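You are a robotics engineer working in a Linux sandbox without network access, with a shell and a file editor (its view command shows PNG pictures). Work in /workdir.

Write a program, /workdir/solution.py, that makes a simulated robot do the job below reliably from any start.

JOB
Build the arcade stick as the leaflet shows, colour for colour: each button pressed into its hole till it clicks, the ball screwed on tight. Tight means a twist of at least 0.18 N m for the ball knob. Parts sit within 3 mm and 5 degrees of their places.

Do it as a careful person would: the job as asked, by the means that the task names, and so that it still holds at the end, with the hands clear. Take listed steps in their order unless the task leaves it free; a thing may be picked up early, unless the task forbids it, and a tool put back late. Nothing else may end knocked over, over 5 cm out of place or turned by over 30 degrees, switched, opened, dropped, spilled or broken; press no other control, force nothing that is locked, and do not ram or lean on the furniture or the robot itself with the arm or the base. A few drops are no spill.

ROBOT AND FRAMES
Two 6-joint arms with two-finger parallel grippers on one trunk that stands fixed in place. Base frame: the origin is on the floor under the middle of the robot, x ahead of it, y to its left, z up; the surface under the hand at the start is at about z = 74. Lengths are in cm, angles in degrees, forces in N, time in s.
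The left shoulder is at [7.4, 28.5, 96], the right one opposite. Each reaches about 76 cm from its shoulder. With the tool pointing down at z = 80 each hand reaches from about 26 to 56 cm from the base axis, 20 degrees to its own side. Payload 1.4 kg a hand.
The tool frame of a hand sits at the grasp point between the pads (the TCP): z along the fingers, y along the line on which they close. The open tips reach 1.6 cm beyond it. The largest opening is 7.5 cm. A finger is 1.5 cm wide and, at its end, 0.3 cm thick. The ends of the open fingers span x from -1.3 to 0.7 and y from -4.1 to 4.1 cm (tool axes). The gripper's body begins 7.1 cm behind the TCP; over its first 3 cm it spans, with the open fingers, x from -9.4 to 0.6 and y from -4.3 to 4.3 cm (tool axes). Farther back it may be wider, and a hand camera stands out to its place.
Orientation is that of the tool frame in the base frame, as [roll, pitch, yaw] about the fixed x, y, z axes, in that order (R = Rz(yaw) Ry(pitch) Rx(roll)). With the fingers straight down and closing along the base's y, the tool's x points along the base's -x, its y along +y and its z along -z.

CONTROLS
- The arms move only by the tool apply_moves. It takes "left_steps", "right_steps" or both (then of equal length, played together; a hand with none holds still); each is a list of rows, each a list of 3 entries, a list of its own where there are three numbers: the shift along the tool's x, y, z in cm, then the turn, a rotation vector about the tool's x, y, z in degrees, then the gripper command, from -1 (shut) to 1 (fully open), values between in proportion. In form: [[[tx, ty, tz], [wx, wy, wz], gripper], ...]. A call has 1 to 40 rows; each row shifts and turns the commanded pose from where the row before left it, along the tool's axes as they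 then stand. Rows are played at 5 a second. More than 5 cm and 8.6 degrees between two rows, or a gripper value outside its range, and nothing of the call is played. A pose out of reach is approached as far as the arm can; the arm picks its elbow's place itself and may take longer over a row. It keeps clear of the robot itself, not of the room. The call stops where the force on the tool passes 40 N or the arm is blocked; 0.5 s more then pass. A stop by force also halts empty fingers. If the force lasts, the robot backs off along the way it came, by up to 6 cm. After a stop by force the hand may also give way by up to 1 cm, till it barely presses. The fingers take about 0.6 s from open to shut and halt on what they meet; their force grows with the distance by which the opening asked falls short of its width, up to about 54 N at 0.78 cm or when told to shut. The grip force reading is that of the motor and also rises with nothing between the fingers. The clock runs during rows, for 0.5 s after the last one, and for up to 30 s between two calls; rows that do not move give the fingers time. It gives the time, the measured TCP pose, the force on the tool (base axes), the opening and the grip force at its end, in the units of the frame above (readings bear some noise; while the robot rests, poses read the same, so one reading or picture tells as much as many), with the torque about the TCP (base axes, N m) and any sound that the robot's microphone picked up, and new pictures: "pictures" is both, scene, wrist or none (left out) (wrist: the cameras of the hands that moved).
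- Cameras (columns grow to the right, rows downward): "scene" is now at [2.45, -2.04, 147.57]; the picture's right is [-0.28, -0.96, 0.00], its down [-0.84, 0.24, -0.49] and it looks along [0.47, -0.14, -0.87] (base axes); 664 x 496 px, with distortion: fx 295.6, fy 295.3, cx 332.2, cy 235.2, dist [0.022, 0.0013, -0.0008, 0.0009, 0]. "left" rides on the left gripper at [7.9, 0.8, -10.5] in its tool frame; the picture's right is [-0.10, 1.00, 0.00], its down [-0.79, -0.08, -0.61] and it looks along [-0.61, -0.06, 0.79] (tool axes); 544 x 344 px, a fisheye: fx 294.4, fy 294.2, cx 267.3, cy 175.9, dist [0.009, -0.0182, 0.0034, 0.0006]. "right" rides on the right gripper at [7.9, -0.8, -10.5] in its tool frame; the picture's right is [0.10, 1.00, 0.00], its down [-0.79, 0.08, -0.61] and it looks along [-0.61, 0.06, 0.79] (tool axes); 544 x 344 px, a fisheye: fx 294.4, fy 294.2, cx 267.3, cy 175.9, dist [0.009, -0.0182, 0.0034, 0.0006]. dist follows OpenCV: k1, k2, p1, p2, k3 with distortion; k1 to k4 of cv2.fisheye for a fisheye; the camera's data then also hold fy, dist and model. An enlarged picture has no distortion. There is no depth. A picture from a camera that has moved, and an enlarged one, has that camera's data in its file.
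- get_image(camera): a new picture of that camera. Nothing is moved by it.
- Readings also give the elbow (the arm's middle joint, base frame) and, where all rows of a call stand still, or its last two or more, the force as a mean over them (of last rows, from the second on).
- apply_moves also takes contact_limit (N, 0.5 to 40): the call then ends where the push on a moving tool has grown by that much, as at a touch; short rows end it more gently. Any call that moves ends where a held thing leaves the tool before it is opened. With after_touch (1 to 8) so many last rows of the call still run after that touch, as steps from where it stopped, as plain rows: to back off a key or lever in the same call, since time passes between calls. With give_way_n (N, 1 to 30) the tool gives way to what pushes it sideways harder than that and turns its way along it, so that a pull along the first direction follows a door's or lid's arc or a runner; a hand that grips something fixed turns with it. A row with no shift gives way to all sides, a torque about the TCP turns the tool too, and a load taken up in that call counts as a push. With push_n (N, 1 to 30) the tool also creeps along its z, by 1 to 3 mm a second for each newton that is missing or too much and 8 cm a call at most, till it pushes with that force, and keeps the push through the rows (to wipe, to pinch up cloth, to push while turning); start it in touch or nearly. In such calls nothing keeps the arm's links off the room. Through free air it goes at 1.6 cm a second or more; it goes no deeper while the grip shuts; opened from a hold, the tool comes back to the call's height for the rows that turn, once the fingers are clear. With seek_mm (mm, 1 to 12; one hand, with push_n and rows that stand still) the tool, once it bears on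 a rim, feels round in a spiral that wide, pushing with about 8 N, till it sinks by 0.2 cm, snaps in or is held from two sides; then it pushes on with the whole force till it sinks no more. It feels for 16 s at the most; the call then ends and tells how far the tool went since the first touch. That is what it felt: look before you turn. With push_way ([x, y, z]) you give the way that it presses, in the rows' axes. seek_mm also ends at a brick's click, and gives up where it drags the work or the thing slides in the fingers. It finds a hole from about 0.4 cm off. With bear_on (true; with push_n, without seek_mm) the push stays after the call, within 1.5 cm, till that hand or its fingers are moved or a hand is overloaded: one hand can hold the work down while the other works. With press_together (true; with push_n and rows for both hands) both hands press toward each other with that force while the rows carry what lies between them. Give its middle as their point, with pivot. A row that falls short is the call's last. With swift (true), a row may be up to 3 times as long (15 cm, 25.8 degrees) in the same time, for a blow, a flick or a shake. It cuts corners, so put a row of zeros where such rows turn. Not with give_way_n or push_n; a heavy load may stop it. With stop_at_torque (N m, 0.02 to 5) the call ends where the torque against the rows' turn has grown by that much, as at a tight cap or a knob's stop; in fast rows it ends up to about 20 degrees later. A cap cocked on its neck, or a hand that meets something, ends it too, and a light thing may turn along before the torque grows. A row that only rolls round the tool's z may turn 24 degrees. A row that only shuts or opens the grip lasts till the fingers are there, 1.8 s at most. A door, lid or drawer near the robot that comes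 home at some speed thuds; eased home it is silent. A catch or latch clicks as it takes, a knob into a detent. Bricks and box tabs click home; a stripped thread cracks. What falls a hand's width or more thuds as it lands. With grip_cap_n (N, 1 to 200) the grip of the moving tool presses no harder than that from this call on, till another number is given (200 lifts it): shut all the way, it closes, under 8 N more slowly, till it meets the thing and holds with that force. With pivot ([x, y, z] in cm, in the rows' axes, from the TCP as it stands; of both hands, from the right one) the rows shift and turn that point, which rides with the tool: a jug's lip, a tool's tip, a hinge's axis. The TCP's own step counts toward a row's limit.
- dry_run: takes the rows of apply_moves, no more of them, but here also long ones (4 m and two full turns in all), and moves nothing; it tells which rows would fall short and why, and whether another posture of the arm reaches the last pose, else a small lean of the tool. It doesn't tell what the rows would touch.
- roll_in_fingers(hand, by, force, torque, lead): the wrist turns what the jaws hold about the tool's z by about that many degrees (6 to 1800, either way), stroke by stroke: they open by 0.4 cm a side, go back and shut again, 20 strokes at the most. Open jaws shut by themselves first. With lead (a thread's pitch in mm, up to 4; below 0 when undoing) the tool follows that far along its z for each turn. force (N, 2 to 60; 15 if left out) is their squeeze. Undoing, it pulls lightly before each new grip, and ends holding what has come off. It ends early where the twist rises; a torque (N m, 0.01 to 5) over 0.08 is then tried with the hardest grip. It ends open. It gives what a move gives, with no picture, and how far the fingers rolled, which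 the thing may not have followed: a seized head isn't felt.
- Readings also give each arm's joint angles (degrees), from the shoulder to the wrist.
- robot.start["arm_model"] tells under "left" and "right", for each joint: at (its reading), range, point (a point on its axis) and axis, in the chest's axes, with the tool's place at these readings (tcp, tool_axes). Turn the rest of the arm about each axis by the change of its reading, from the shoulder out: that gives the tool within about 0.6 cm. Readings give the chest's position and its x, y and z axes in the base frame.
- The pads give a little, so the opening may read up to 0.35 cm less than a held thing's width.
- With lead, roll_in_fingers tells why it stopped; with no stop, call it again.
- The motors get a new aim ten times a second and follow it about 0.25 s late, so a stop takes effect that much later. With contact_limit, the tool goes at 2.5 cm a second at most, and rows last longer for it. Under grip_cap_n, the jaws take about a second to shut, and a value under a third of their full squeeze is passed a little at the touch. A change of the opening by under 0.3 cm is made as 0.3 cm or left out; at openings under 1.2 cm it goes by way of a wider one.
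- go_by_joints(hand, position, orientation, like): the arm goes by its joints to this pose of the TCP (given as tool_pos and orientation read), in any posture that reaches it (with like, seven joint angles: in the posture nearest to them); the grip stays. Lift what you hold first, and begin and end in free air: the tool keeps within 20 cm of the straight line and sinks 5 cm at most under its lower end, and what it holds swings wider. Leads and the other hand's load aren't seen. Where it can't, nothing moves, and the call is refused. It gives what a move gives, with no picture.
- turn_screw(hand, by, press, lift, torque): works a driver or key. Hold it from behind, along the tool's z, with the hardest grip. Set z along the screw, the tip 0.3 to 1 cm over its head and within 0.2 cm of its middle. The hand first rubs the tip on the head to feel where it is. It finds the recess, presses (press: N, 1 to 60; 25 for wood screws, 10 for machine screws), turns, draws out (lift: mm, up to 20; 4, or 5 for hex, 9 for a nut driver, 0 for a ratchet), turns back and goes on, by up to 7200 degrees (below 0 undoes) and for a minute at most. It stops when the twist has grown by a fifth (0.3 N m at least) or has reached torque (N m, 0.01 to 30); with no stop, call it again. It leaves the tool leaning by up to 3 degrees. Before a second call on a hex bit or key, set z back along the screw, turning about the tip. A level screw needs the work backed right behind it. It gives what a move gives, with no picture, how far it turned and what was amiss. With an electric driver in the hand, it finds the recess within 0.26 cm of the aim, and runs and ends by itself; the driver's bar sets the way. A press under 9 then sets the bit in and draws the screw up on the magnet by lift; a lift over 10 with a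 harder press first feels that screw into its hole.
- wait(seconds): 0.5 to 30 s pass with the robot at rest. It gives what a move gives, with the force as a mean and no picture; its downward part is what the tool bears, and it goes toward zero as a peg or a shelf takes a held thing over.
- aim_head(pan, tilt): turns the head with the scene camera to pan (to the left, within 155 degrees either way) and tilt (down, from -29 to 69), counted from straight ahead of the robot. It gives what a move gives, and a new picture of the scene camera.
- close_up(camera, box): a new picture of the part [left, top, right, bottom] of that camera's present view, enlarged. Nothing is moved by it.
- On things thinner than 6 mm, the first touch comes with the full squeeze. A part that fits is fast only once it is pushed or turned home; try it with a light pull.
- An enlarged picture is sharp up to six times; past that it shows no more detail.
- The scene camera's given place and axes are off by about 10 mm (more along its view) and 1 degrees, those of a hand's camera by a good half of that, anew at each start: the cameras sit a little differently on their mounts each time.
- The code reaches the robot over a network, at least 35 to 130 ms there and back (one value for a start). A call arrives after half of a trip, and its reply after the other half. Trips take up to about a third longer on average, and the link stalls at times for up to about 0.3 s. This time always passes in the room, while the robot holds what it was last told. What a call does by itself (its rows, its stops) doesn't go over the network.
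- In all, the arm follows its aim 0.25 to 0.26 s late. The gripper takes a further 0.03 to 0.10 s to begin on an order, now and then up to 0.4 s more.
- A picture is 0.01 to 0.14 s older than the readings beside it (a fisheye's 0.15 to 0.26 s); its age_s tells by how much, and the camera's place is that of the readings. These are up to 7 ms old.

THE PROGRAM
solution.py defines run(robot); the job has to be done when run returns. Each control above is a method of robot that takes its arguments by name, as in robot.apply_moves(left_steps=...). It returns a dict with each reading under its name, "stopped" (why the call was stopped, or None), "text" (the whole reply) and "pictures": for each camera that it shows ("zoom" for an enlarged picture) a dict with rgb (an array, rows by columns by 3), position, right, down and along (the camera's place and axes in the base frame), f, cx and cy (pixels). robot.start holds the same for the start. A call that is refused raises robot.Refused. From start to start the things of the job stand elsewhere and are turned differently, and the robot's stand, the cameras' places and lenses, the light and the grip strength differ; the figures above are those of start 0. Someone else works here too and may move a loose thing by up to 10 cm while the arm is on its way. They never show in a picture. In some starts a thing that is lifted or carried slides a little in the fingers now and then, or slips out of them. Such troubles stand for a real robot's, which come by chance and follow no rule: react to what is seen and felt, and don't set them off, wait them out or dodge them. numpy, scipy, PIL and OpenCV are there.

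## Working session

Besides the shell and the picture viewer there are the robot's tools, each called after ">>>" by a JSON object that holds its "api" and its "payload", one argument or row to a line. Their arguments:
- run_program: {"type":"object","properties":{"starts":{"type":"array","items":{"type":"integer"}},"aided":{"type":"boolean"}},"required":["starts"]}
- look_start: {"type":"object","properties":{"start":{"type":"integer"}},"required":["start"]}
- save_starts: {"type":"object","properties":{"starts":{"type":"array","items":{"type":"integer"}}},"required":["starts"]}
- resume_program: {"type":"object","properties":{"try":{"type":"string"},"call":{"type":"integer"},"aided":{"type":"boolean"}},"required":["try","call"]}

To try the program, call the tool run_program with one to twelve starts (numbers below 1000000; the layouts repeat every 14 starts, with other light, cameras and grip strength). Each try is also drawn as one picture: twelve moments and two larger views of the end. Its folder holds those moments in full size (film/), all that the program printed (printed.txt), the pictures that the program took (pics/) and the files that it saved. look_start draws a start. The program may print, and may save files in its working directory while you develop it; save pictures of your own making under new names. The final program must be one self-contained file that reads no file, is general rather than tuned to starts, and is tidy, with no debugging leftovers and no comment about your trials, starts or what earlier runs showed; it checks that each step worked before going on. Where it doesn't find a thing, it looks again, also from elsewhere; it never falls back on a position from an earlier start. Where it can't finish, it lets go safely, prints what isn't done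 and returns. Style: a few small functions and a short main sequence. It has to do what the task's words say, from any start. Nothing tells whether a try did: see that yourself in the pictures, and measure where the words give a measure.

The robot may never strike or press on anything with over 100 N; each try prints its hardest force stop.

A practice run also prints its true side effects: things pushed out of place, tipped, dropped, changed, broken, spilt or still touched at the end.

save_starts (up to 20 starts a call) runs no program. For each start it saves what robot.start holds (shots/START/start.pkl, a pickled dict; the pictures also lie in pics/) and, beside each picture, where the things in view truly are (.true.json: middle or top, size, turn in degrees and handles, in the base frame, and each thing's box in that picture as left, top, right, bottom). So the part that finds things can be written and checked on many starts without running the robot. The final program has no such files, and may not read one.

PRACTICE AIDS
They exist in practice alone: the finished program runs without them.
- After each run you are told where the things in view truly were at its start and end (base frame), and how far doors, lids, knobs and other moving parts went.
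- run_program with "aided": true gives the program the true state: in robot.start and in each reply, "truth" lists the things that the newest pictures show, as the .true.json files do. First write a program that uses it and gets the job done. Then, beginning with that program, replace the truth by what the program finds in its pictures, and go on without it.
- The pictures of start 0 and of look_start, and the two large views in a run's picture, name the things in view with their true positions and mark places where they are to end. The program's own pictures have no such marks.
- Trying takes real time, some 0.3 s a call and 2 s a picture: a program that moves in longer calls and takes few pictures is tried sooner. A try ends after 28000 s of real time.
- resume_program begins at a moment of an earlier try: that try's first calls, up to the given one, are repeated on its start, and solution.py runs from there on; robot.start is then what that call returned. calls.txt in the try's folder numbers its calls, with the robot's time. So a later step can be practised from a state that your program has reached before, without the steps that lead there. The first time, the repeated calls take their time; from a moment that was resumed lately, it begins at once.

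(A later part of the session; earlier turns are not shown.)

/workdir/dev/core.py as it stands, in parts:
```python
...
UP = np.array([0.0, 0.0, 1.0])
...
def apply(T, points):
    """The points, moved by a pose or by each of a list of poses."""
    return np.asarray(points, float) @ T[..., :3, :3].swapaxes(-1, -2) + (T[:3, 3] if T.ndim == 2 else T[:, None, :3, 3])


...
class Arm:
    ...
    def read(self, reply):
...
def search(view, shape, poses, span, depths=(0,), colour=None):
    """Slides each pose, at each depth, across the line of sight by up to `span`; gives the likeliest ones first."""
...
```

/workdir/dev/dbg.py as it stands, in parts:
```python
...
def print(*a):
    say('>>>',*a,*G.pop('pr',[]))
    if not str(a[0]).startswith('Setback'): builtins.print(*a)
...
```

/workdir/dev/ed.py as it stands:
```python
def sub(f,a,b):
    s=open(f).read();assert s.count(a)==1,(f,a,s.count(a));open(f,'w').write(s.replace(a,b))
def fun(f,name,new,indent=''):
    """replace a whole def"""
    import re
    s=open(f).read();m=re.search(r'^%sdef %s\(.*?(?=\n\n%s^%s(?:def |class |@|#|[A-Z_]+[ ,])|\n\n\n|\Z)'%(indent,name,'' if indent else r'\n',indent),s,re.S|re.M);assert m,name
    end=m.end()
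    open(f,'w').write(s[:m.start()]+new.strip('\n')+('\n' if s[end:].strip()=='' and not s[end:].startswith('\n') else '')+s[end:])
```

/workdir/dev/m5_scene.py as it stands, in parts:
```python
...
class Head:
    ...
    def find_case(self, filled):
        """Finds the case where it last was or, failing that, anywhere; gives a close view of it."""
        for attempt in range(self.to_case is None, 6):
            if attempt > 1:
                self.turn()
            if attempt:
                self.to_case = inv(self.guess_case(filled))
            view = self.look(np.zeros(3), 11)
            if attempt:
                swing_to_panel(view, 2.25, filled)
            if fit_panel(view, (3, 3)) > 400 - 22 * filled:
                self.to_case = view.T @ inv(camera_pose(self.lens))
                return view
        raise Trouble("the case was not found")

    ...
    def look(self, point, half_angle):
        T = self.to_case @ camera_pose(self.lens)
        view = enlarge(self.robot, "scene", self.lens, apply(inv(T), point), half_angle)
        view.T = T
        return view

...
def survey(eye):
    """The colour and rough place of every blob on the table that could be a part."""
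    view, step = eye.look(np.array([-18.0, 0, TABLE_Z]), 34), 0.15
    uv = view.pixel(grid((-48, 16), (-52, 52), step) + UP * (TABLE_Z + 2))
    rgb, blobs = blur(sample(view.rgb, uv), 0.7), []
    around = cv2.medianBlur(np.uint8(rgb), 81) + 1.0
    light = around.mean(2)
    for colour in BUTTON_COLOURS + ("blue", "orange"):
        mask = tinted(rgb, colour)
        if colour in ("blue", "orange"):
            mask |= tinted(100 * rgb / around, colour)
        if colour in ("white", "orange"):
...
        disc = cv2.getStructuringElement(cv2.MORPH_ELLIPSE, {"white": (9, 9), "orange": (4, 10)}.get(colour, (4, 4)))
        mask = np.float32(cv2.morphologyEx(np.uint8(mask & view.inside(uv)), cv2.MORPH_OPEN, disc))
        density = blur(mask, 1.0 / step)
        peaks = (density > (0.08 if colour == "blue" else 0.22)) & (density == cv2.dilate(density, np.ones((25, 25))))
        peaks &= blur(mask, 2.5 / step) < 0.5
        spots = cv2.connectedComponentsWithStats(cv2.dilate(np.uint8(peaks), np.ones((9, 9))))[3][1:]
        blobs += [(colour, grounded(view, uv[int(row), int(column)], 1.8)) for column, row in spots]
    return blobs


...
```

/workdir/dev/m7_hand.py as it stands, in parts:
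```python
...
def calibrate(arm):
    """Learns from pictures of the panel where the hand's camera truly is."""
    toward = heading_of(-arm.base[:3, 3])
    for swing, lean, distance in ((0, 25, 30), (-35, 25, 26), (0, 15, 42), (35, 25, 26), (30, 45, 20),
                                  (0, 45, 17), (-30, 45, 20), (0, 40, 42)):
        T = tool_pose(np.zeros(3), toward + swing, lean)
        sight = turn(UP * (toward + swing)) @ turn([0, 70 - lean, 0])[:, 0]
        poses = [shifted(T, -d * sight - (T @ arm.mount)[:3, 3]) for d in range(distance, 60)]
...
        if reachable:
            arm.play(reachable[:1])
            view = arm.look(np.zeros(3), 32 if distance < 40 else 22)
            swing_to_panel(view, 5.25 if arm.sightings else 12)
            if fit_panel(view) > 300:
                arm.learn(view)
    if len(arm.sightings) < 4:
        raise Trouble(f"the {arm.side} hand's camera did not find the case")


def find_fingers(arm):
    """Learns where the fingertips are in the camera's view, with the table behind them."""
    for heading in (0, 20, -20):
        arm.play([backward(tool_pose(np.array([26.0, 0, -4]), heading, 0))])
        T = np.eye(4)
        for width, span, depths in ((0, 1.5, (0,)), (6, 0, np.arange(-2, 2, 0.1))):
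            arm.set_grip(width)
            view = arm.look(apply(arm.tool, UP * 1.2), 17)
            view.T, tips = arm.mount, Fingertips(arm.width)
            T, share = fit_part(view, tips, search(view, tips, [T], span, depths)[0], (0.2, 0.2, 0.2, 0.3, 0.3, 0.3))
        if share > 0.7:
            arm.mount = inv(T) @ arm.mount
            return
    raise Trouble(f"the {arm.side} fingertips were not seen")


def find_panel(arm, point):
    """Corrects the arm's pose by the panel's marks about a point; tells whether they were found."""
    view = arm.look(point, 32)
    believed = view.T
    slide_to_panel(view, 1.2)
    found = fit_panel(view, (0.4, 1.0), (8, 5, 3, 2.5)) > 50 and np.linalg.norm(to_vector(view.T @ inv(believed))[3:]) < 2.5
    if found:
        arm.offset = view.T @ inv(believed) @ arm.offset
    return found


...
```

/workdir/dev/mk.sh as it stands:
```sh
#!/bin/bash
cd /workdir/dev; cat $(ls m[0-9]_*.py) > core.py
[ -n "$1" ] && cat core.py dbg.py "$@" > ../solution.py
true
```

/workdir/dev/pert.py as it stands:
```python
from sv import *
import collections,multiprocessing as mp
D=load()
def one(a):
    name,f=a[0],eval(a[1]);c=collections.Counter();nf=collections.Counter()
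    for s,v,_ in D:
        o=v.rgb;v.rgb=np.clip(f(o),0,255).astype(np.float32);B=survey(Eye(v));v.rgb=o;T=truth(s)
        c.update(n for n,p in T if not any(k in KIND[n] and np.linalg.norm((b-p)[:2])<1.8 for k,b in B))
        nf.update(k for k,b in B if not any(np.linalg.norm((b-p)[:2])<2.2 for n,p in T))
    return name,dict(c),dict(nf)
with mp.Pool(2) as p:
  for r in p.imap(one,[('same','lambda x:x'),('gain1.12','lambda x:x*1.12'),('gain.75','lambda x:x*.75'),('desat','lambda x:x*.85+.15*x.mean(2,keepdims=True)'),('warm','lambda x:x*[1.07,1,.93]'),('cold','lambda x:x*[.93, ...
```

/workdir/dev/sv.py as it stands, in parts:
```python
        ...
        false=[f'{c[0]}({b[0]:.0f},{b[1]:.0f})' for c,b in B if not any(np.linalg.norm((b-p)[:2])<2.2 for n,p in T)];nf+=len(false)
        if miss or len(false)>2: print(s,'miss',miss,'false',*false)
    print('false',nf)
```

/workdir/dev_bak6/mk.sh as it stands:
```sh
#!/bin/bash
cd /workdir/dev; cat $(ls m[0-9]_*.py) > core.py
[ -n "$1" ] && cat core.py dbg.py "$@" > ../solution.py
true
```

```bash
cd /workdir/dev; export OMP_NUM_THREADS=1; cat > x.py <<'E'
from ed import *
sub('m5_scene.py','''        if colour in ("blue", "orange"):
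''','''        if colour != "white":
''')
sub('m5_scene.py','''            mask &= (rgb.min(2) if colour == "white" else rgb.max(2)) > np.minimum(1.2 * light, 230)
''','''            mask &= (rgb.min(2) if colour == "white" else 1.06 * rgb.max(2)) > np.minimum(1.3 * light, 240)
''')
E
python3 x.py; ./mk.sh; python3 pert.py; sed -i 's/len(false)>2/any(f[0]!="w" for f in false)/' sv.py; python3 sv.py
```

```text
same {} {'red': 69, 'yellow': 39, 'orange': 18, 'white': 36, 'blue': 1}
gain1.12 {'washer': 1} {'red': 68, 'yellow': 32, 'white': 54, 'orange': 17, 'blue': 1}
gain.75 {'washer': 1} {'red': 69, 'yellow': 38, 'orange': 23, 'white': 49, 'blue': 1}
desat {'button': 10, 'washer': 1} {'red': 33, 'orange': 14, 'white': 40, 'yellow': 14}
warm {'button': 1} {'red': 62, 'white': 27, 'yellow': 52, 'orange': 137, 'green': 5}
cold {'washer': 3, 'button': 1} {'white': 32, 'red': 82, 'yellow': 31, 'orange': 9, 'blue': 43}
green {'washer': 1} {'yellow': 59, 'red': 77, 'white': 24, 'green': 3, 'blue': 1, 'orange': 4}
44
5 miss [] false r(-7,29) y(-7,7)
8 miss [] false r(-5,29) r(6,41) r(6,48)
9 miss [] false r(-8,27)
15 miss [] false r(-6,30) r(6,41) r(6,48) o(4,42) o(6,48)
16 miss [] false r(-8,28) r(6,40) r(6,46) y(-7,12) y(-7,5) w(-45,-35) w(-45,34)
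17 miss [] false r(-9,29) w(-44,-34)
18 miss [] false y(-7,3) y(-7,8)
20 miss [] false y(-7,8) y(-7,-4) w(-44,37) w(-44,-35)
22 miss [] false r(-5,29) w(-46,-39) w(-45,-29) w(-44,-32) o(8,42)
23 miss [] false r(-6,27)
26 miss [] false r(5,41)
28 miss [] false r(6,41) r(6,48) w(-45,-32) w(6,47) w(7,41)
30 miss [] false r(-5,28) r(1,28) r(6,39) r(6,47) r(7,28) y(-7,1) w(-45,-37) w(-45,35) w(6,39) w(6,47)
32 miss [] false r(-5,30) y(-7,3) y(-7,7) b(-1,8) o(7,48)
33 miss [] false r(-7,29) r(16,29) y(-7,-7) y(-7,-1) y(-7,5) y(-7,11)
36 miss [] false r(-5,29) r(6,41) y(-7,4) y(-7,10)
37 miss [] false r(-5,27) r(1,27) r(6,40) r(6,46) y(-7,1) y(-7,9)
39 miss [] false y(-7,-5) y(-7,4) y(-7,12) y(-7,-10) w(8,5) w(8,10)
41 miss [] false r(-7,30) w(-44,-33) w(-44,-23)
42 miss [] false r(6,41) r(6,48) y(-7,2) o(4,48) o(5,40)
43 miss [] false r(6,40) r(6,49) o(7,45) o(7,48)
44 miss [] false r(-8,28) r(4,28) r(6,39) y(-7,6) y(-7,11) w(-45,-37)
45 miss [] false r(-9,29) r(6,41) r(6,48) w(-44,-34)
46 miss [] false r(6,48) r(6,41) y(-7,9)
47 miss [] false r(-6,29)
48 miss [] false r(-6,29) y(-7,8) w(-44,-36) w(-44,-26)
50 miss [] false r(-5,29) y(-7,8) w(-45,-40) w(13,-26) w(13,-23)
51 miss [] false r(-7,27) r(4,27) y(-7,-5) y(-7,4)
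53 miss [] false r(-7,29) r(6,42) o(7,43)
54 miss [] false r(-6,30) y(-7,6)
55 miss [] false r(-6,30) r(4,47) r(6,40) w(-48,-37)
58 miss [] false r(-4,28) r(3,28) w(-45,-34) w(-45,34)
60 miss [] false r(4,41) w(13,25)
63 miss [] false r(4,47) r(6,40) o(4,42) o(4,46)
64 miss [] false r(6,40) y(-7,5) y(-7,9) y(-7,-6) o(7,48) o(8,44)
65 miss [] false r(-6,27) r(6,39) r(6,47) y(-7,4) y(-7,-3) o(6,39) o(6,47)
66 miss [] false r(-5,30) r(6,48) o(7,43) o(7,49)
67 miss [] false r(-6,29) r(6,41) y(-7,4) w(6,41) w(6,48) o(6,43)
69 miss [] false r(-6,30) y(-7,-2) y(-7,7) w(-44,-33)
false 163
```

```bash
cd /workdir/dev; export OMP_NUM_THREADS=1; cat > x.py <<'E'
from ed import *
sub('m5_scene.py','''        if colour != "white":
''','''        if colour in ("blue", "orange"):
''')
sub('m7_hand.py',"view = arm.look(apply(arm.tool, UP * 1.2), 17)","view = arm.look(apply(arm.tool @ T, UP * 1.2), 18)")
E
python3 x.py; ./mk.sh; python3 sv.py | cut -c1-100; sed -n '/^def find_fingers/,/^def find_panel/p' m7_hand.py; cat ../runs/033_start59/pics/058_zoom.json;  cat ../runs/033_start59/pics/055_zoom.json
```

```text
44
15 miss [] false o(4,42) o(6,48)
22 miss [] false w(-46,-39) w(-45,-29) w(-44,-32) o(8,42)
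32 miss [] false b(-1,8) o(7,48)
42 miss [] false o(4,48) o(5,40)
43 miss [] false o(7,45) o(7,48)
53 miss [] false o(7,43)
63 miss [] false o(4,42) o(4,46)
64 miss [] false o(7,48) o(8,44)
65 miss [] false o(6,39) o(6,47)
66 miss [] false o(7,43) o(7,49)
67 miss [] false w(6,41) w(6,48) o(6,43)
false 55
def find_fingers(arm):
    """Learns where the fingertips are in the camera's view, with the table behind them."""
    for heading in (0, 20, -20):
        arm.play([backward(tool_pose(np.array([26.0, 0, -4]), heading, 0))])
        T = np.eye(4)
        for width, span, depths in ((0, 1.5, (0,)), (6, 0, np.arange(-2, 2, 0.1))):
            arm.set_grip(width)
            view = arm.look(apply(arm.tool @ T, UP * 1.2), 18)
            view.T, tips = arm.mount, Fingertips(arm.width)
            T, share = fit_part(view, tips, search(view, tips, [T], span, depths)[0], (0.2, 0.2, 0.2, 0.3, 0.3, 0.3))
        if share > 0.7:
            arm.mount = inv(T) @ arm.mount
            return
    raise Trouble(f"the {arm.side} fingertips were not seen")


def find_panel(arm, point):
{"position": [24.03, -30.58, 102.53], "right": [-0.1055, 0.9944, -0.0029], "down": [0.7853, 0.0852, 0.6132], "along": [0.6101, 0.0624, -0.7899], "f": 854.5, "cx": 276.1, "cy": 332.3, "age_s": 0.177}{"position": [24.02, -30.57, 102.53], "right": [-0.1038, 0.9946, -0.0025], "down": [0.7856, 0.0836, 0.613], "along": [0.61, 0.0617, -0.7901], "f": 854.5, "cx": 276.1, "cy": 332.3, "age_s": 0.186}
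```

```bash
cd /workdir/runs; grep -H "find_case marks" 02[5-9]*/dbg.txt 03*/dbg.txt | awk '{print $5, $8, $1}' | sort -n | awk '$1<420' | uniq | head -40; echo; grep -h "calibrate marks" 02[5-9]*/dbg.txt 03*/dbg.txt | awk '{printf "%s ",$4}'; echo; grep -h -A2 "^leaflet" 029*/dbg.txt 03*/dbg.txt | awk '/left|right/{printf "%s ",$2}'; echo;  grep -h "find_panel marks" 029*/dbg.txt 03*/dbg.txt | awk '{print $4}' | sort -n | head -30 | tr '\n' ' '
```

```text
242 63.4 033_start60/dbg.txt:
243 63.4 033_start60/dbg.txt:
245 63.5 033_start60/dbg.txt:
246 63.4 033_start60/dbg.txt:


5 7 5 6 5 5 4 5 5 6 5 6 5 5 5 4 5 4 5 7 5 7 4 5 5 5 5 5 4 5 4 5 5 7 4 4 5 4 5 7 5 7 5 6 4 5 
54 55 55 56 57 58 62 64 64 64 66 67 70 74 75 85 94 95 96 97 98 102 103 103 103 109 117 117 118 119 
```

```bash
cd /workdir/dev; cat > x.py <<'E'
from ed import *
sub('m5_scene.py',"> 400 - 22 * filled:","> 360:")
sub('m7_hand.py',"len(arm.sightings) < 4","len(arm.sightings) < 3")
sub('m7_hand.py',"(8, 5, 3, 2.5)) > 50 and","(8, 5, 3, 2.5)) > 45 and")
E
python3 x.py; ./mk.sh; cat > rep.py <<'E'
import sys,re,glob,numpy as np
for s in sorted(glob.glob('/workdir/runs/'+sys.argv[1]+'_start*')):
    L=open(s+'/dbg.txt').read().split('\n');print('==',s[14:],L[-2][:60])
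    tq=[]
    for l in L:
        m=re.search(r'k\d+ (\w+) (\w+) (\w+) (OK|none) ([\d.]+) ([\d.]+) .* d \[(.*?)\] tilt ([\d.]+)',l)
        if m:
            d=np.array(m[7].split(),float);sh,ti=float(m[5]),float(m[6])
            if m[1]=='find_hold' and (abs(d).max()>.38 or float(m[8])>5) or m[1] in('find_hold','find_part') and (sh<.62 or ti<(.8 if m[2]=='white' else .45)) or m[1]=='inspect' and m[4]=='OK' and (sh<.6 or ti<.6) or m[1]=='seated' and m[4]=='OK' and sh<.47 or m[1]=='tumbled' and sh>.5: print('  ',l.split('(')[0].strip()[:120])
        m=re.match(r'\s+feel (\S+) (\d+)',l)
        if m and (m[1] in('EXC','inf') or int(m[2])>26): print('  ',l.strip()[:70])
        if '>>>' in l and 'built' not in l: print('  ',l[:110])
        m=re.match(r'\s+stroke (-?\d\.\d+) \d+ (\d+)',l)
        if m: tq.append(m[1]+('f' if m[2]=='36' else ''))
    print('   presses',[max([int(x) for x in re.findall(r'(\d+):-?\d+\[',l)]) for l in L if l.startswith('  press')],'strokes',len(tq),*tq[-5:])
E
python3 rep.py 033 | grep -v "no loose orange"
```

```text
== 033_start57 end call 848 t 1416.6 wall 2401
   k16 find_part yellow button none 0.19 0.00 [-12.73  21.23  -3.08] d [ 1.25 -0.85  0.52] tilt 0.9
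   >>> Setback: the yellow button is not where it was.
   presses [15, 15, 15, 15, 15, 15, 15, 15] strokes 27 0.01 0.05 0.28 0.36f 0.45f
== 033_start58 end call 868 t 1422.6 wall 2477
   k80 inspect white button OK 0.58 1.00 [-20.8   23.36  -3.98] d [-0.96 -0.31  0.52] tilt 0.3
   feel 0.09 27 foot [0.01 0.03 0.24] | 3.1(1.0) 3.1(1.8) 2.6(1.0) 2.7(1.
   presses [15, 15, 15, 15, 15, 15, 15, 15] strokes 30 0.57 0.34f 0.28f 0.44f 0.34f
== 033_start59 end call 63 t 84.0 wall 174
   >>> Not finished: the right fingertips were not seen. Fitted so far: nothing.
   presses [] strokes 0
== 033_start60 end call 722 t 943.0 wall 1926
   k39 inspect white button OK 0.58 1.00 [-22.41  22.97  -3.71] d [-0.89 -0.22  0.79] tilt 0.5
   k108 find_hold blue sleeve OK 0.94 0.83 [-0.34  7.87  7.92] d [-0.4   0.17  0.29] tilt 8.1
   k112 find_hold blue sleeve OK 0.92 0.93 [0.52 7.43 5.94] d [ 0.43 -0.28  0.08] tilt 4.7
   feel 0.1 54 foot [0.11 0.09 0.21] | 2.8(1.2) 2.9(1.4) 2.5(1.5,0.5:1) 2
   >>> Not finished: the orange washer could not be fitted. Fitted so far: red button, yellow button, green butto
   presses [15, 15, 15, 15, 15, 15, 15, 15] strokes 0
== 033_start62 end call 860 t 1492.6 wall 2618
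   k57 find_part green button none 0.20 0.00 [-21.91 -19.17  -3.08] d [ 0.83 -0.64  1.42] tilt 0.5
   >>> Setback: the green button is not where it was.
   k123 find_part orange washer OK 0.98 0.35 [-7.79 22.81 -4.21] d [-0.04 -0.01 -0.02] tilt 0.7
   feel -0.16 37 foot [-0.14  0.03  0.07] | 3.0(0.8) 3.0(0.9) 2.8(1.4,0.5
   presses [15, 15, 15, 15, 15, 15, 15, 15] strokes 28 0.12 0.16 0.27f 0.36f 0.55f
== 033_start63 end call 847 t 1406.3 wall 2472
   feel -0.22 29 foot [ 0.04  0.11 -0.15] | 3.0(0.8) 2.6(1.0) 2.7(0.9) 2.
   presses [15, 15, 18, 15, 15, 15, 15, 18] strokes 29 0.09 0.22 0.25f 0.68f 0.38f
== 033_start64 end call 886 t 1532.6 wall 2593
   k112 find_part orange washer OK 1.00 0.43 [-6.79 24.02 -4.22] d [ 0.   -0.01 -0.03] tilt 0.2
   presses [15, 15, 15, 15, 15, 15, 15, 15] strokes 31 0.08 -0.01 0.33 0.33f 0.61f
== 033_start65 end call 961 t 1612.3 wall 2705
   k29 find_part green button OK 0.87 0.37 [-22.87  -5.77  -4.48] d [-0.12 -0.08  0.02] tilt 0.2
   k43 inspect white button OK 0.59 1.00 [-24.61   3.78  -3.9 ] d [-0.87 -0.21  0.6 ] tilt 0.3
   feel -0.08 28 foot [ 0.05 -0.    0.11] | 2.7(1.8) 2.7(1.5) 3.3(3.2) 2.
   presses [15, 15, 15, 15, 15, 15, 15, 15] strokes 29 0.13 0.10 0.35 0.40f 0.43f
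== 033_start66 end call 868 t 1408.5 wall 2454
   k16 find_part yellow button none 0.24 0.34 [ -1.14 -24.98  -2.57] d [0.72 0.05 1.03] tilt 0.6
   >>> Setback: the yellow button is not where it was.
   k103 find_hold blue sleeve OK 1.00 0.72 [0.15 8.22 7.34] d [ 0.24  0.19 -0.11] tilt 6.8
   k105 find_hold blue sleeve OK 0.88 0.81 [-0.38  8.    6.53] d [-0.15 -0.07 -0.02] tilt 6.5
   k107 find_hold blue sleeve OK 0.97 0.74 [-0.34  7.98  6.91] d [-0.1  -0.1   0.09] tilt 9.9
   feel -0.1 37 foot [-0.1   0.07 -0.01] | 3.2(1.3) 3.6(2.3) 3.5(1.5,0.5:
   presses [15, 15, 15, 15, 15, 15, 15, 15] strokes 30 0.03 0.17 0.29f 0.33f 0.34f
== 033_start67 end call 913 t 1580.3 wall 2784
   feel EXC 17 foot [-0.02 -0.   -0.16] | 1.5(1.6) 1.4(1.8) 0.9(2.1) 0.6(
   >>> Setback: the right arm was stopped (stopped in row 1 (right hand): the force on the tool passed its limit 
   k71 tumbled green button none 0.55 0.93 [-19.9  -27.85  -4.22] d [-0.22 -0.08  0.28] tilt 77.2
   >>> Setback: no loose green button is in sight.
   feel 0.06 31 foot [ 0.03 -0.    0.28] | 3.2(1.4) 2.7(1.7,0.5:2) 3.1(2.
   presses [15, 15, 15, 15, 15, 15, 15, 15] strokes 30 0.13f 0.08 0.40 0.37f 0.47f
== 033_start68 end call 853 t 1415.3 wall 2415
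   k27 inspect green button OK 0.84 0.56 [ -6.44 -29.93  -4.23] d [ 0.18 -0.34  0.27] tilt 83.9
   k50 inspect green button OK 0.84 0.58 [ -6.45 -29.93  -4.22] d [ 0.17 -0.34  0.28] tilt 83.9
   k87 find_hold yellow button OK 0.86 0.95 [-2.27 -9.31  4.11] d [-0.41 -0.17 -0.25] tilt 0.1
   presses [15, 15, 15, 18, 15, 15, 15, 15] strokes 30 0.61 0.48f 0.24f 0.61f 0.77f
== 033_start69 end call 1005 t 1623.2 wall 2750
   feel EXC 19 foot [ 0.01 -0.02 -0.31] | 1.6(0.8) 1.2(1.1) 0.9(0.9) 0.6(
   >>> Setback: the right arm was stopped (stopped in row 1 (right hand): the force on the tool passed its limit 
   k50 inspect white button OK 0.58 1.00 [-16.51  19.28  -2.9 ] d [-1.09 -0.14  0.7 ] tilt 0.1
   k89 inspect white button OK 0.57 1.00 [-16.5   19.29  -2.93] d [-1.07 -0.14  0.67] tilt 0.2
   feel 1.08 35 foot [ 0.09 -0.    1.27] | 2.8(1.7) 2.8(1.6) 2.8(1.7) 2.9
   feel 1.44 33 foot [ 0.13 -0.03  1.53] | 3.0(0.9) 3.2(1.3) 2.6(1.8,0.5:
   feel 0.94 28 foot [ 0.13 -0.11  1.06] | 3.1(0.9) 2.5(1.3) 2.2(2.2) 2.0
   presses [15, 18, 15, 15, 15, 15, 15, 15] strokes 30 0.13 0.15 0.28f 0.43f 0.33f
```

```bash
cd /workdir/dev; ls; cat mk.sh; cat full.py; wc -l m[0-9]_*.py; ls ../runs | tail -20
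```

```text
W.pkl
ba.py
body.py
cal.pkl
core.py
dbg.py
dry.py
e10.py
e11.py
e12.py
e13.py
e14.py
e15.py
e16.py
e17.py
e18.py
e19.py
e20.py
e21.py
e8.py
e9.py
ed.py
el.py
el2.py
ex.py
exp1.py
f1.py
f1p.py
f1q.py
f2.py
fitcal.py
fitcal2.py
fitprof.py
fitprof2.py
fitprof3.py
fitprof4.py
fp.py
fp2.py
fric.py
full.py
ik.py
kin.py
kv.py
lay.py
ld.py
lib0.py
lib1.py
m1_geom.py
m2_view.py
m3_arm.py
m4_shape.py
m5_scene.py
m6_plan.py
m7_hand.py
m8_job.py
mk.sh
mont.py
old_m3_arm.txt
old_m7.txt
ov.py
ov2.py
pert.py
plot.py
prof.py
reg.py
reg2.py
reg3.py
rep.py
sc1.py
sc2.py
st1.py
sv.py
t1.py
t2.py
t3.py
t5.py
t6.py
tips.py
tips2.py
tips3.py
tips4.py
tp.py
tp2.py
trk.py
vis0.py
x.py
#!/bin/bash
cd /workdir/dev; cat $(ls m[0-9]_*.py) > core.py
[ -n "$1" ] && cat core.py dbg.py "$@" > ../solution.py
true

   83 m1_geom.py
  188 m2_view.py
  229 m3_arm.py
  209 m4_shape.py
  155 m5_scene.py
  104 m6_plan.py
  248 m7_hand.py
  134 m8_job.py
 1350 total
029_start50
029_start51
029_start53
029_start54
029_start55
030_start43
031_start43
032_start43
033_start57
033_start58
033_start59
033_start60
033_start62
033_start63
033_start64
033_start65
033_start66
033_start67
033_start68
033_start69
```

```bash
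cd /workdir/dev; cat m7_hand.py m8_job.py
```

```text
# ---------------------------------------------------------------- using a hand's camera

def calibrate(arm):
    """Learns from pictures of the panel where the hand's camera truly is."""
    toward = heading_of(-arm.base[:3, 3])
    for swing, lean, distance in ((0, 25, 30), (-35, 25, 26), (0, 15, 42), (35, 25, 26), (30, 45, 20),
                                  (0, 45, 17), (-30, 45, 20), (0, 40, 42)):
        T = tool_pose(np.zeros(3), toward + swing, lean)
        sight = turn(UP * (toward + swing)) @ turn([0, 70 - lean, 0])[:, 0]
        poses = [shifted(T, -d * sight - (T @ arm.mount)[:3, 3]) for d in range(distance, 60)]
        reachable = [q for q in arm.joints(np.array(poses)) if arm.leeway(q) > 6]
        if reachable:
            arm.play(reachable[:1])
            view = arm.look(np.zeros(3), 32 if distance < 40 else 22)
            swing_to_panel(view, 5.25 if arm.sightings else 12)
            if fit_panel(view) > 300:
                arm.learn(view)
    if len(arm.sightings) < 3:
        raise Trouble(f"the {arm.side} hand's camera did not find the case")


def find_fingers(arm):
    """Learns where the fingertips are in the camera's view, with the table behind them."""
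    for heading in (0, 20, -20):
        arm.play([backward(tool_pose(np.array([26.0, 0, -4]), heading, 0))])
        T = np.eye(4)
        for width, span, depths in ((0, 1.5, (0,)), (6, 0, np.arange(-2, 2, 0.1))):
            arm.set_grip(width)
            view = arm.look(apply(arm.tool @ T, UP * 1.2), 18)
            view.T, tips = arm.mount, Fingertips(arm.width)
            T, share = fit_part(view, tips, search(view, tips, [T], span, depths)[0], (0.2, 0.2, 0.2, 0.3, 0.3, 0.3))
        if share > 0.7:
            arm.mount = inv(T) @ arm.mount
            return
    raise Trouble(f"the {arm.side} fingertips were not seen")


def find_panel(arm, point):
    """Corrects the arm's pose by the panel's marks about a point; tells whether they were found."""
    view = arm.look(point, 32)
    believed = view.T
    slide_to_panel(view, 1.2)
    found = fit_panel(view, (0.4, 1.0), (8, 5, 3, 2.5)) > 45 and np.linalg.norm(to_vector(view.T @ inv(believed))[3:]) < 2.5
    if found:
        arm.offset = view.T @ inv(believed) @ arm.offset
    return found


def find_part(arm, part, span):
    """Corrects the arm's pose by the sight of a part."""
    view = arm.look(part.middle, 17)
    T = see(view, part.shape, part.colour, [part.T], span, np.linspace(-span, span, 7) * 0.8, (0.4, 0.4, 0.4, 0.5, 0.5, 8))
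    if T is None:
        raise Trouble(f"the {part} is not where it was")
    arm.offset = part.T @ inv(T) @ arm.offset


def find_hold(arm, part):
    """Measures how the part sits in the fingers; tells whether that is about as was thought."""
    shape = part.shape
    view = arm.look(apply(arm.tool @ arm.hold, UP * shape.height / 2), 14)
    view.jaws, pinch = (arm.tool, arm.width), pose(UP * HOLDS[shape][1])
    tilts = itertools.product((0, -8, 8, -16, 16) if shape is not BALL else (0,), (0, -7, 7) if shape is WASHER else (0,))
    turns = [turn([0, pitch, 0]) @ turn(roll * np.cross([0, 1, 0], arm.hold[:3, 2])) for pitch, roll in tilts]
    guesses = arm.tool @ pinch @ pose(R=np.array(turns)) @ inv(pinch) @ arm.hold
    T = see(view, shape, part.colour, guesses, 0.7, np.linspace(-0.6, 0.6, 5), (0.4,) * 3 + (0.1 if shape is BALL else 4,) * 3)
    if T is None or (abs(apply(inv(arm.tool @ pinch) @ T, UP * HOLDS[shape][0])) > (1.0, 0.3, 1.0)).any():
        raise Trouble(f"the {part} is not properly in the fingers")
    change, arm.hold = to_vector(inv(arm.tool @ arm.hold) @ T), inv(arm.tool) @ T
    return np.linalg.norm(change[:3]) < 0.7 and np.linalg.norm(change[3:]) < 6


# ---------------------------------------------------------------- handling parts

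def pick(arm, part, hold, posts):
    """Takes a part so that it has this pose in the tool's frame."""
    width = 2 * part.shape.radius
    part.T = best_spin(arm, part.T, hold, width + PICK_ROOM, posts)
    grasp = part.T @ inv(hold)
    arm.set_grip(width + PICK_ROOM)
    arm.travel(shifted(grasp, 4 * UP))
    find_part(arm, part, 1.5)
    arm.move(shifted(grasp, 0.5 * UP))
    arm.settle(grasp, 0.25)
    find_part(arm, part, 0.5)
    arm.settle(grasp, (0.2, 0.2, 0.15))
    hold = inv(arm.tool) @ part.T
    arm.set_grip(0, grip_cap_n=25)
    if abs(arm.width + 0.15 - width) > 0.3:
        arm.set_grip(width + PICK_ROOM)
        raise Trouble(f"the fingers missed the {part}")
    arm.hold = shifted(hold, (0, -apply(hold, UP * HOLDS[part.shape][0])[1], 0))


def feel_down(arm, goal, push, widest):
    """Lowers the held part's foot to a goal; tells by how much it fell short.

    Where the part catches, the hand bears straight down with up to `push` and then stirs, up to `widest`.
    """
    aim, slack, error = arm.sent, arm.sent - arm.q, goal - (arm.tool @ arm.hold)[:3, 3]
    lead = load = radius = 0.0
    for _ in range(60):
        down = np.clip(0.6 - lead, 0, max(0.25, -lead))
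        aim = arm.nudged(aim, np.r_[np.clip(0.7 * error[:2], -0.2, 0.2) * (error[2] < -0.35), -down])
        stirs = [arm.nudged(aim, radius * level(a)) - aim for a in range(0, 720, 60) if radius] + [np.zeros(6)]
        arm.play(aim + wind_up(arm.q, -load * UP) + stirs + FRICTION * np.sign(stirs))
        before, error = error, goal - (arm.tool @ arm.hold)[:3, 3]
        lead += down - (error[2] - before[2])
        if lead < 0.55:
            load, radius = max(load - 0.5, 0), 0.0
        elif load < push:
            load += 0.5
        else:
            radius += 0.04
        if error[2] > -0.1 or radius > widest:
            break
    arm.play([arm.q + slack])
    return -error[2] if np.hypot(*error[:2]) < 0.6 else np.inf


def release(arm, width):
    arm.set_grip(width)
    arm.hold = None
    arm.move(shifted(arm.tool, 3 * UP))


def put_down(arm, part, T):
    """Sets the held part down at a pose, by feel."""
    arm.travel(shifted(T @ inv(arm.hold), 1.5 * UP))
    arm.settle(shifted(T @ inv(arm.hold), UP), 0.3)
    feel_down(arm, T[:3, 3] - 1.5 * UP, 1.5, 0)
    release(arm, 2 * part.shape.radius + PICK_ROOM)


def line_up(arm, part, seat, posts):
    """Brings the held part just over its seat; gives the pose to lower it to, or None if it slid meanwhile."""
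    (mouth, deep, _), width = LEVELS[part.shape], 2 * part.shape.radius + SEAT_ROOM
    T = best_spin(arm, pose(seat + UP * deep), arm.hold, width, posts)

    def held_as_planned():
        return find_hold(arm, part) and np.isfinite(awkwardness(arm, T[None] @ inv(arm.hold), width, posts)[0])

    hover = max(mouth + 2 - deep, 3.5 - (T @ inv(arm.hold) @ arm.mount)[2, 3])
    arm.travel(shifted(T @ inv(arm.hold), UP * hover))
    if not find_panel(arm, seat + UP * mouth):
        raise Trouble("the case is not where it was")
    if not held_as_planned():
        return None
    over = shifted(T @ inv(arm.hold), UP * (mouth + 0.8 - deep))
    arm.move(shifted(over, 0.3 * UP))
    arm.settle(over, (0.15, 0.15, 0.3))
    if arm.camera[2, 3] > 2.5:
        find_panel(arm, seat + UP * mouth)
    if not held_as_planned():
        return None
    arm.settle(shifted(T @ inv(arm.hold), UP * (mouth + 0.8 - deep)), (0.2, 0.2, 0.4))
    return T


def insert(arm, part, seat, posts):
    """Puts the held part into its hole or onto the shaft."""
    arm.offset = np.eye(4)
    for _ in range(4):
        T = line_up(arm, part, seat, posts)
        if T is not None and feel_down(arm, T[:3, 3], PUSHES[part.shape], 0.3) < SHORTFALLS[part.shape]:
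            release(arm, 2 * part.shape.radius + SEAT_ROOM)
            return
    raise Trouble(f"the {part} would not go in")


def press(arms, hole, posts):
    """Presses a button with the shut fingers, harder and harder till it clicks."""
    tip = pose((-0.45, 0, -1.6))
    tools = np.array([tool_pose(hole + UP, a, lean) @ tip for a in range(-90, 90, 5) for lean in range(0, 70, 2)])
    costs = np.array([awkwardness(arm, tools, 0, posts) + 4 * tools[:, 2, 2] for arm in arms])
    if np.isinf(costs.min()):
        raise Trouble("no hand can press the button")
    arm, T = arms[costs.min(1).argmin()], tools[costs.min(0).argmin()]
    arm.set_grip(0, grip_cap_n=200)
    arm.travel(shifted(T, UP * max(1.5, 3.5 - (T @ arm.mount)[2, 3])))
    if not find_panel(arm, hole):
        raise Trouble("the case is not where it was")
    arm.move(shifted(T, 0.4 * UP))
    arm.settle(shifted(T, 0.2 * UP), (0.2, 0.2, 0.3))
    q = arm.joints(T) + arm.sent - arm.q
    resting = q + wind_up(q, -5 * UP)
    arm.play([resting] * 2, pace=2)
    for force in range(15, 28, 3):
        arm.play([q + wind_up(q, -force * UP), resting], pace=4.9)
        if "snap" in arm.sounds:
            break
    arm.play([q], pace=2)


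LIGHT_GRIP, FIRM_GRIP = 25, 36  # N; the pads slip on the ball before the thread can come to harm
DRAG, TIGHT = 0.15, 0.3  # N m, as read: the most that a free ball takes, the least that a tight one does


def widest_stroke(arms, posts):
    """The arm and the tool's poses for the longest clockwise turn of the ball."""
    strokes = []
    for arm, lean in itertools.product(arms, range(24, 57, 4)):
        tools = np.array([tool_pose(STICK + UP * 4.1, a, lean, HOLDS[BALL][1]) for a in range(120, -121, -5)])
        usable = np.flatnonzero(awkwardness(arm, tools, 4.8, posts) < 4.5)
        for run in np.split(usable, np.flatnonzero(np.diff(usable) > 1) + 1):
            spare = max(len(run) - 19, 0) // 2
            strokes.append((min(len(run), 19) - lean / 8, arm, tools[run[spare:spare + 19]]))
    _, arm, tools = max(strokes, key=lambda stroke: stroke[0])
    if len(tools) < 3:
        raise Trouble("no hand can turn the ball")
    return arm, tools


def twist(arm, tools, grip):
    """Grips the ball, turns it through these poses and lets go; gives the torque that it took at the end."""
    slack = arm.sent - arm.q
    try:
        arm.set_grip(0, grip_cap_n=grip)
        if abs(arm.width - 3.3) > 0.3:
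            raise Trouble("the fingers missed the ball")
        arm.play(arm.joints(shifted(tools, -0.5 * UP)) + slack, pace=4)
        loaded = arm.twist
    finally:
        arm.set_grip(4.8)
    return loaded - arm.twist


def screw(arms, ball, posts):
    """Turns the ball in long strokes while it is free, and in short, firm ones till it is tight."""
    arm, tools = widest_stroke(arms, posts)
    tools = shifted(tools, ball.middle + UP * (HOLDS[BALL][0] - BALL.height / 2 - 4.1) - STICK)
    arm.set_grip(4.8)
    arm.travel(shifted(tools[0], 3 * UP))
    find_part(arm, ball, 1.2)
    arm.move(tools[0])
    free, tight = False, 0
    for count in range(10 * 72 // (len(tools) - 1)):
        arm.settle(tools[0], 0.25)
        if count % 4 == 0 or not free:
            find_part(arm, ball, 0.5)
            arm.settle(tools[0], 0.25)
        stroke = tools if free else tools[:7]
        torque = twist(arm, stroke[1:], LIGHT_GRIP if free else FIRM_GRIP)
        free, tight = torque < DRAG, tight + 1 if torque > TIGHT and not free else 0
        if tight == 2:
            return
        arm.move(*stroke[::-1])
    raise Trouble("the ball did not get tight")
# ---------------------------------------------------------------- the job

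def attempt(step, *arguments):
    """Tells whether a step worked."""
    try:
        step(*arguments)
    except Trouble as trouble:
        print(f"Setback: {trouble}.")
        return False
    return True


class Job:
    def __init__(self, robot):
        self.arms = [Arm(robot, side) for side in ("left", "right")]
        for arm in self.arms:
            arm.play([arm.parking])
        self.head, self.fitted, self.posts = Head(robot), [], FIXTURES

    def step_back(self):
        """Parks the arms and finds the case anew; gives a close view of it."""
        for arm in self.arms:
            if not any(attempt(arm.park) for _ in range(3)):
                raise Trouble(f"the {arm.side} arm is stuck")
        view = self.head.find_case(min(len(self.fitted), len(HOLES)))
        case = inv(self.head.to_case)
        for arm in self.arms:
            arm.base = inv(pose(case[:3, 3], turn(UP * heading_of(case[:3, 0])))) @ arm.shoulder
        return view

    def prepare(self):
        """Gets to know the hands; gives the buttons' colours."""
        self.step_back()
        colours = self.head.read_leaflet()
        for arm in self.arms:
            calibrate(arm)
            find_fingers(arm)
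            arm.park()
        return colours

    def find(self, shape, colour):
        """The loose parts of this kind. Notes what stands in the hands' way."""
        for eye in (self.head, *self.arms):
            blobs = [(tint, point) for tint, point in survey(eye)
                     if all(np.linalg.norm((point - part.middle)[:2]) > 2.4 for part in self.fitted)]
            if eye is self.head:
                self.posts = (FIXTURES + [(*point[:2], 1.9, point[2] + 1.4) for _, point in blobs]
                              + [(*part.middle[:2], radius, top) for part in self.fitted[:len(HOLES)]
                                 for radius, top in ((1.6, 0.25), (1.2, 0.75))])
            parts = [inspect(eye, shape, colour, point) for tint, point in blobs if tint == colour]
            if any(parts):
                return [part for part in parts if part]
        self.head.turn()
        raise Trouble(f"no loose {colour} {shape.name} is in sight")

    def seated(self, shape, colour, seat):
        """The part as it sits in its hole or on the shaft, or None."""
        view, (_, deep, home) = self.step_back(), LEVELS[shape]
        poses = [pose(seat + UP * z) for z in np.arange(home, deep + SHORTFALLS[shape] + 0.15, 0.1)]
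        T, share, tint = best_fit(view, shape, colour, poses, 0, (0,), (0.03, 0.03, 0.3, 1, 1, 1))
        return Part(shape, colour, T) if share > (0.38 if tint > 0.6 else 0.52) else None

    def carry(self, shape, colour, seat, failures):
        """Carries a part to its seat, or a stage nearer. If that fails, it puts the part back."""
        parts = self.find(shape, colour)
        parts = [part for part in parts if floor_z(part.middle) == 0] or parts  # the panel is cleared first
        arm, hold, T, stop, part = plan(self.arms, parts, seat, self.posts, whim=2 * max(failures - 1, 0))
        part, self.posts = Part(shape, colour, T), apart_from(part, self.posts)
        pick(arm, part, hold, self.posts)
        offset = arm.offset
        try:
            if stop is None:
                insert(arm, part, seat, self.posts)
            else:
                put_down(arm, part, best_spin(arm, stop, arm.hold, 2 * shape.radius + PICK_ROOM, self.posts))
        except Trouble:
            if arm.width > shape.radius:
                arm.offset = offset
                if not attempt(put_down, arm, part, part.T):
                    release(arm, OPEN)
            raise

    def bring(self, shape, colour, seat):
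        """Gets a part into its hole or onto the shaft."""
        failures = 0
        for _ in range(14):
            part = self.seated(shape, colour, seat)
            if part:
                return part
            failures = 0 if attempt(self.carry, shape, colour, seat, failures) else failures + 1
        raise Trouble(f"the {colour} {shape.name} could not be fitted")

    def fit_button(self, colour, hole):
        for arm in self.arms:
            arm.sounds = ""
        for _ in range(4):
            part = self.bring(BUTTON, colour, hole)
            if any("snap" in arm.sounds for arm in self.arms):
                self.fitted.append(part)
                return
            attempt(press, self.arms, hole, self.posts)
        raise Trouble(f"the {part} did not click")

    def slip_on(self, shape, colour):
        part = self.bring(shape, colour, STICK)
        if part.T[2, 3] > LEVELS[shape][2] + 0.25:
            raise Trouble(f"the {part} did not go all the way down")
        self.fitted.append(part)

    def fit_ball(self, colour):
        tight = False
        for _ in range(8):
            ball = self.bring(BALL, colour, STICK)
            if tight and ball.T[2, 3] < LEVELS[BALL][2] + 0.25:
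                self.fitted.append(ball)
                return
            tight = attempt(screw, self.arms, ball, self.posts)
        raise Trouble("the ball could not be screwed tight")


def run(robot):
    job = Job(robot)
    try:
        for colour, hole in zip(job.prepare(), HOLES):
            job.fit_button(colour, hole)
        job.slip_on(SLEEVE, "blue")
        job.slip_on(WASHER, "orange")
        job.bring(SLEEVE, "blue", STICK)  # in case the washer has drawn it off
        job.fit_ball("blue")
        print("The arcade stick is built.")
    except Trouble as trouble:
        print(f"Not finished: {trouble}. Fitted so far: {', '.join(map(str, job.fitted)) or 'nothing'}.")
        for arm in job.arms:
            attempt(arm.park)
```

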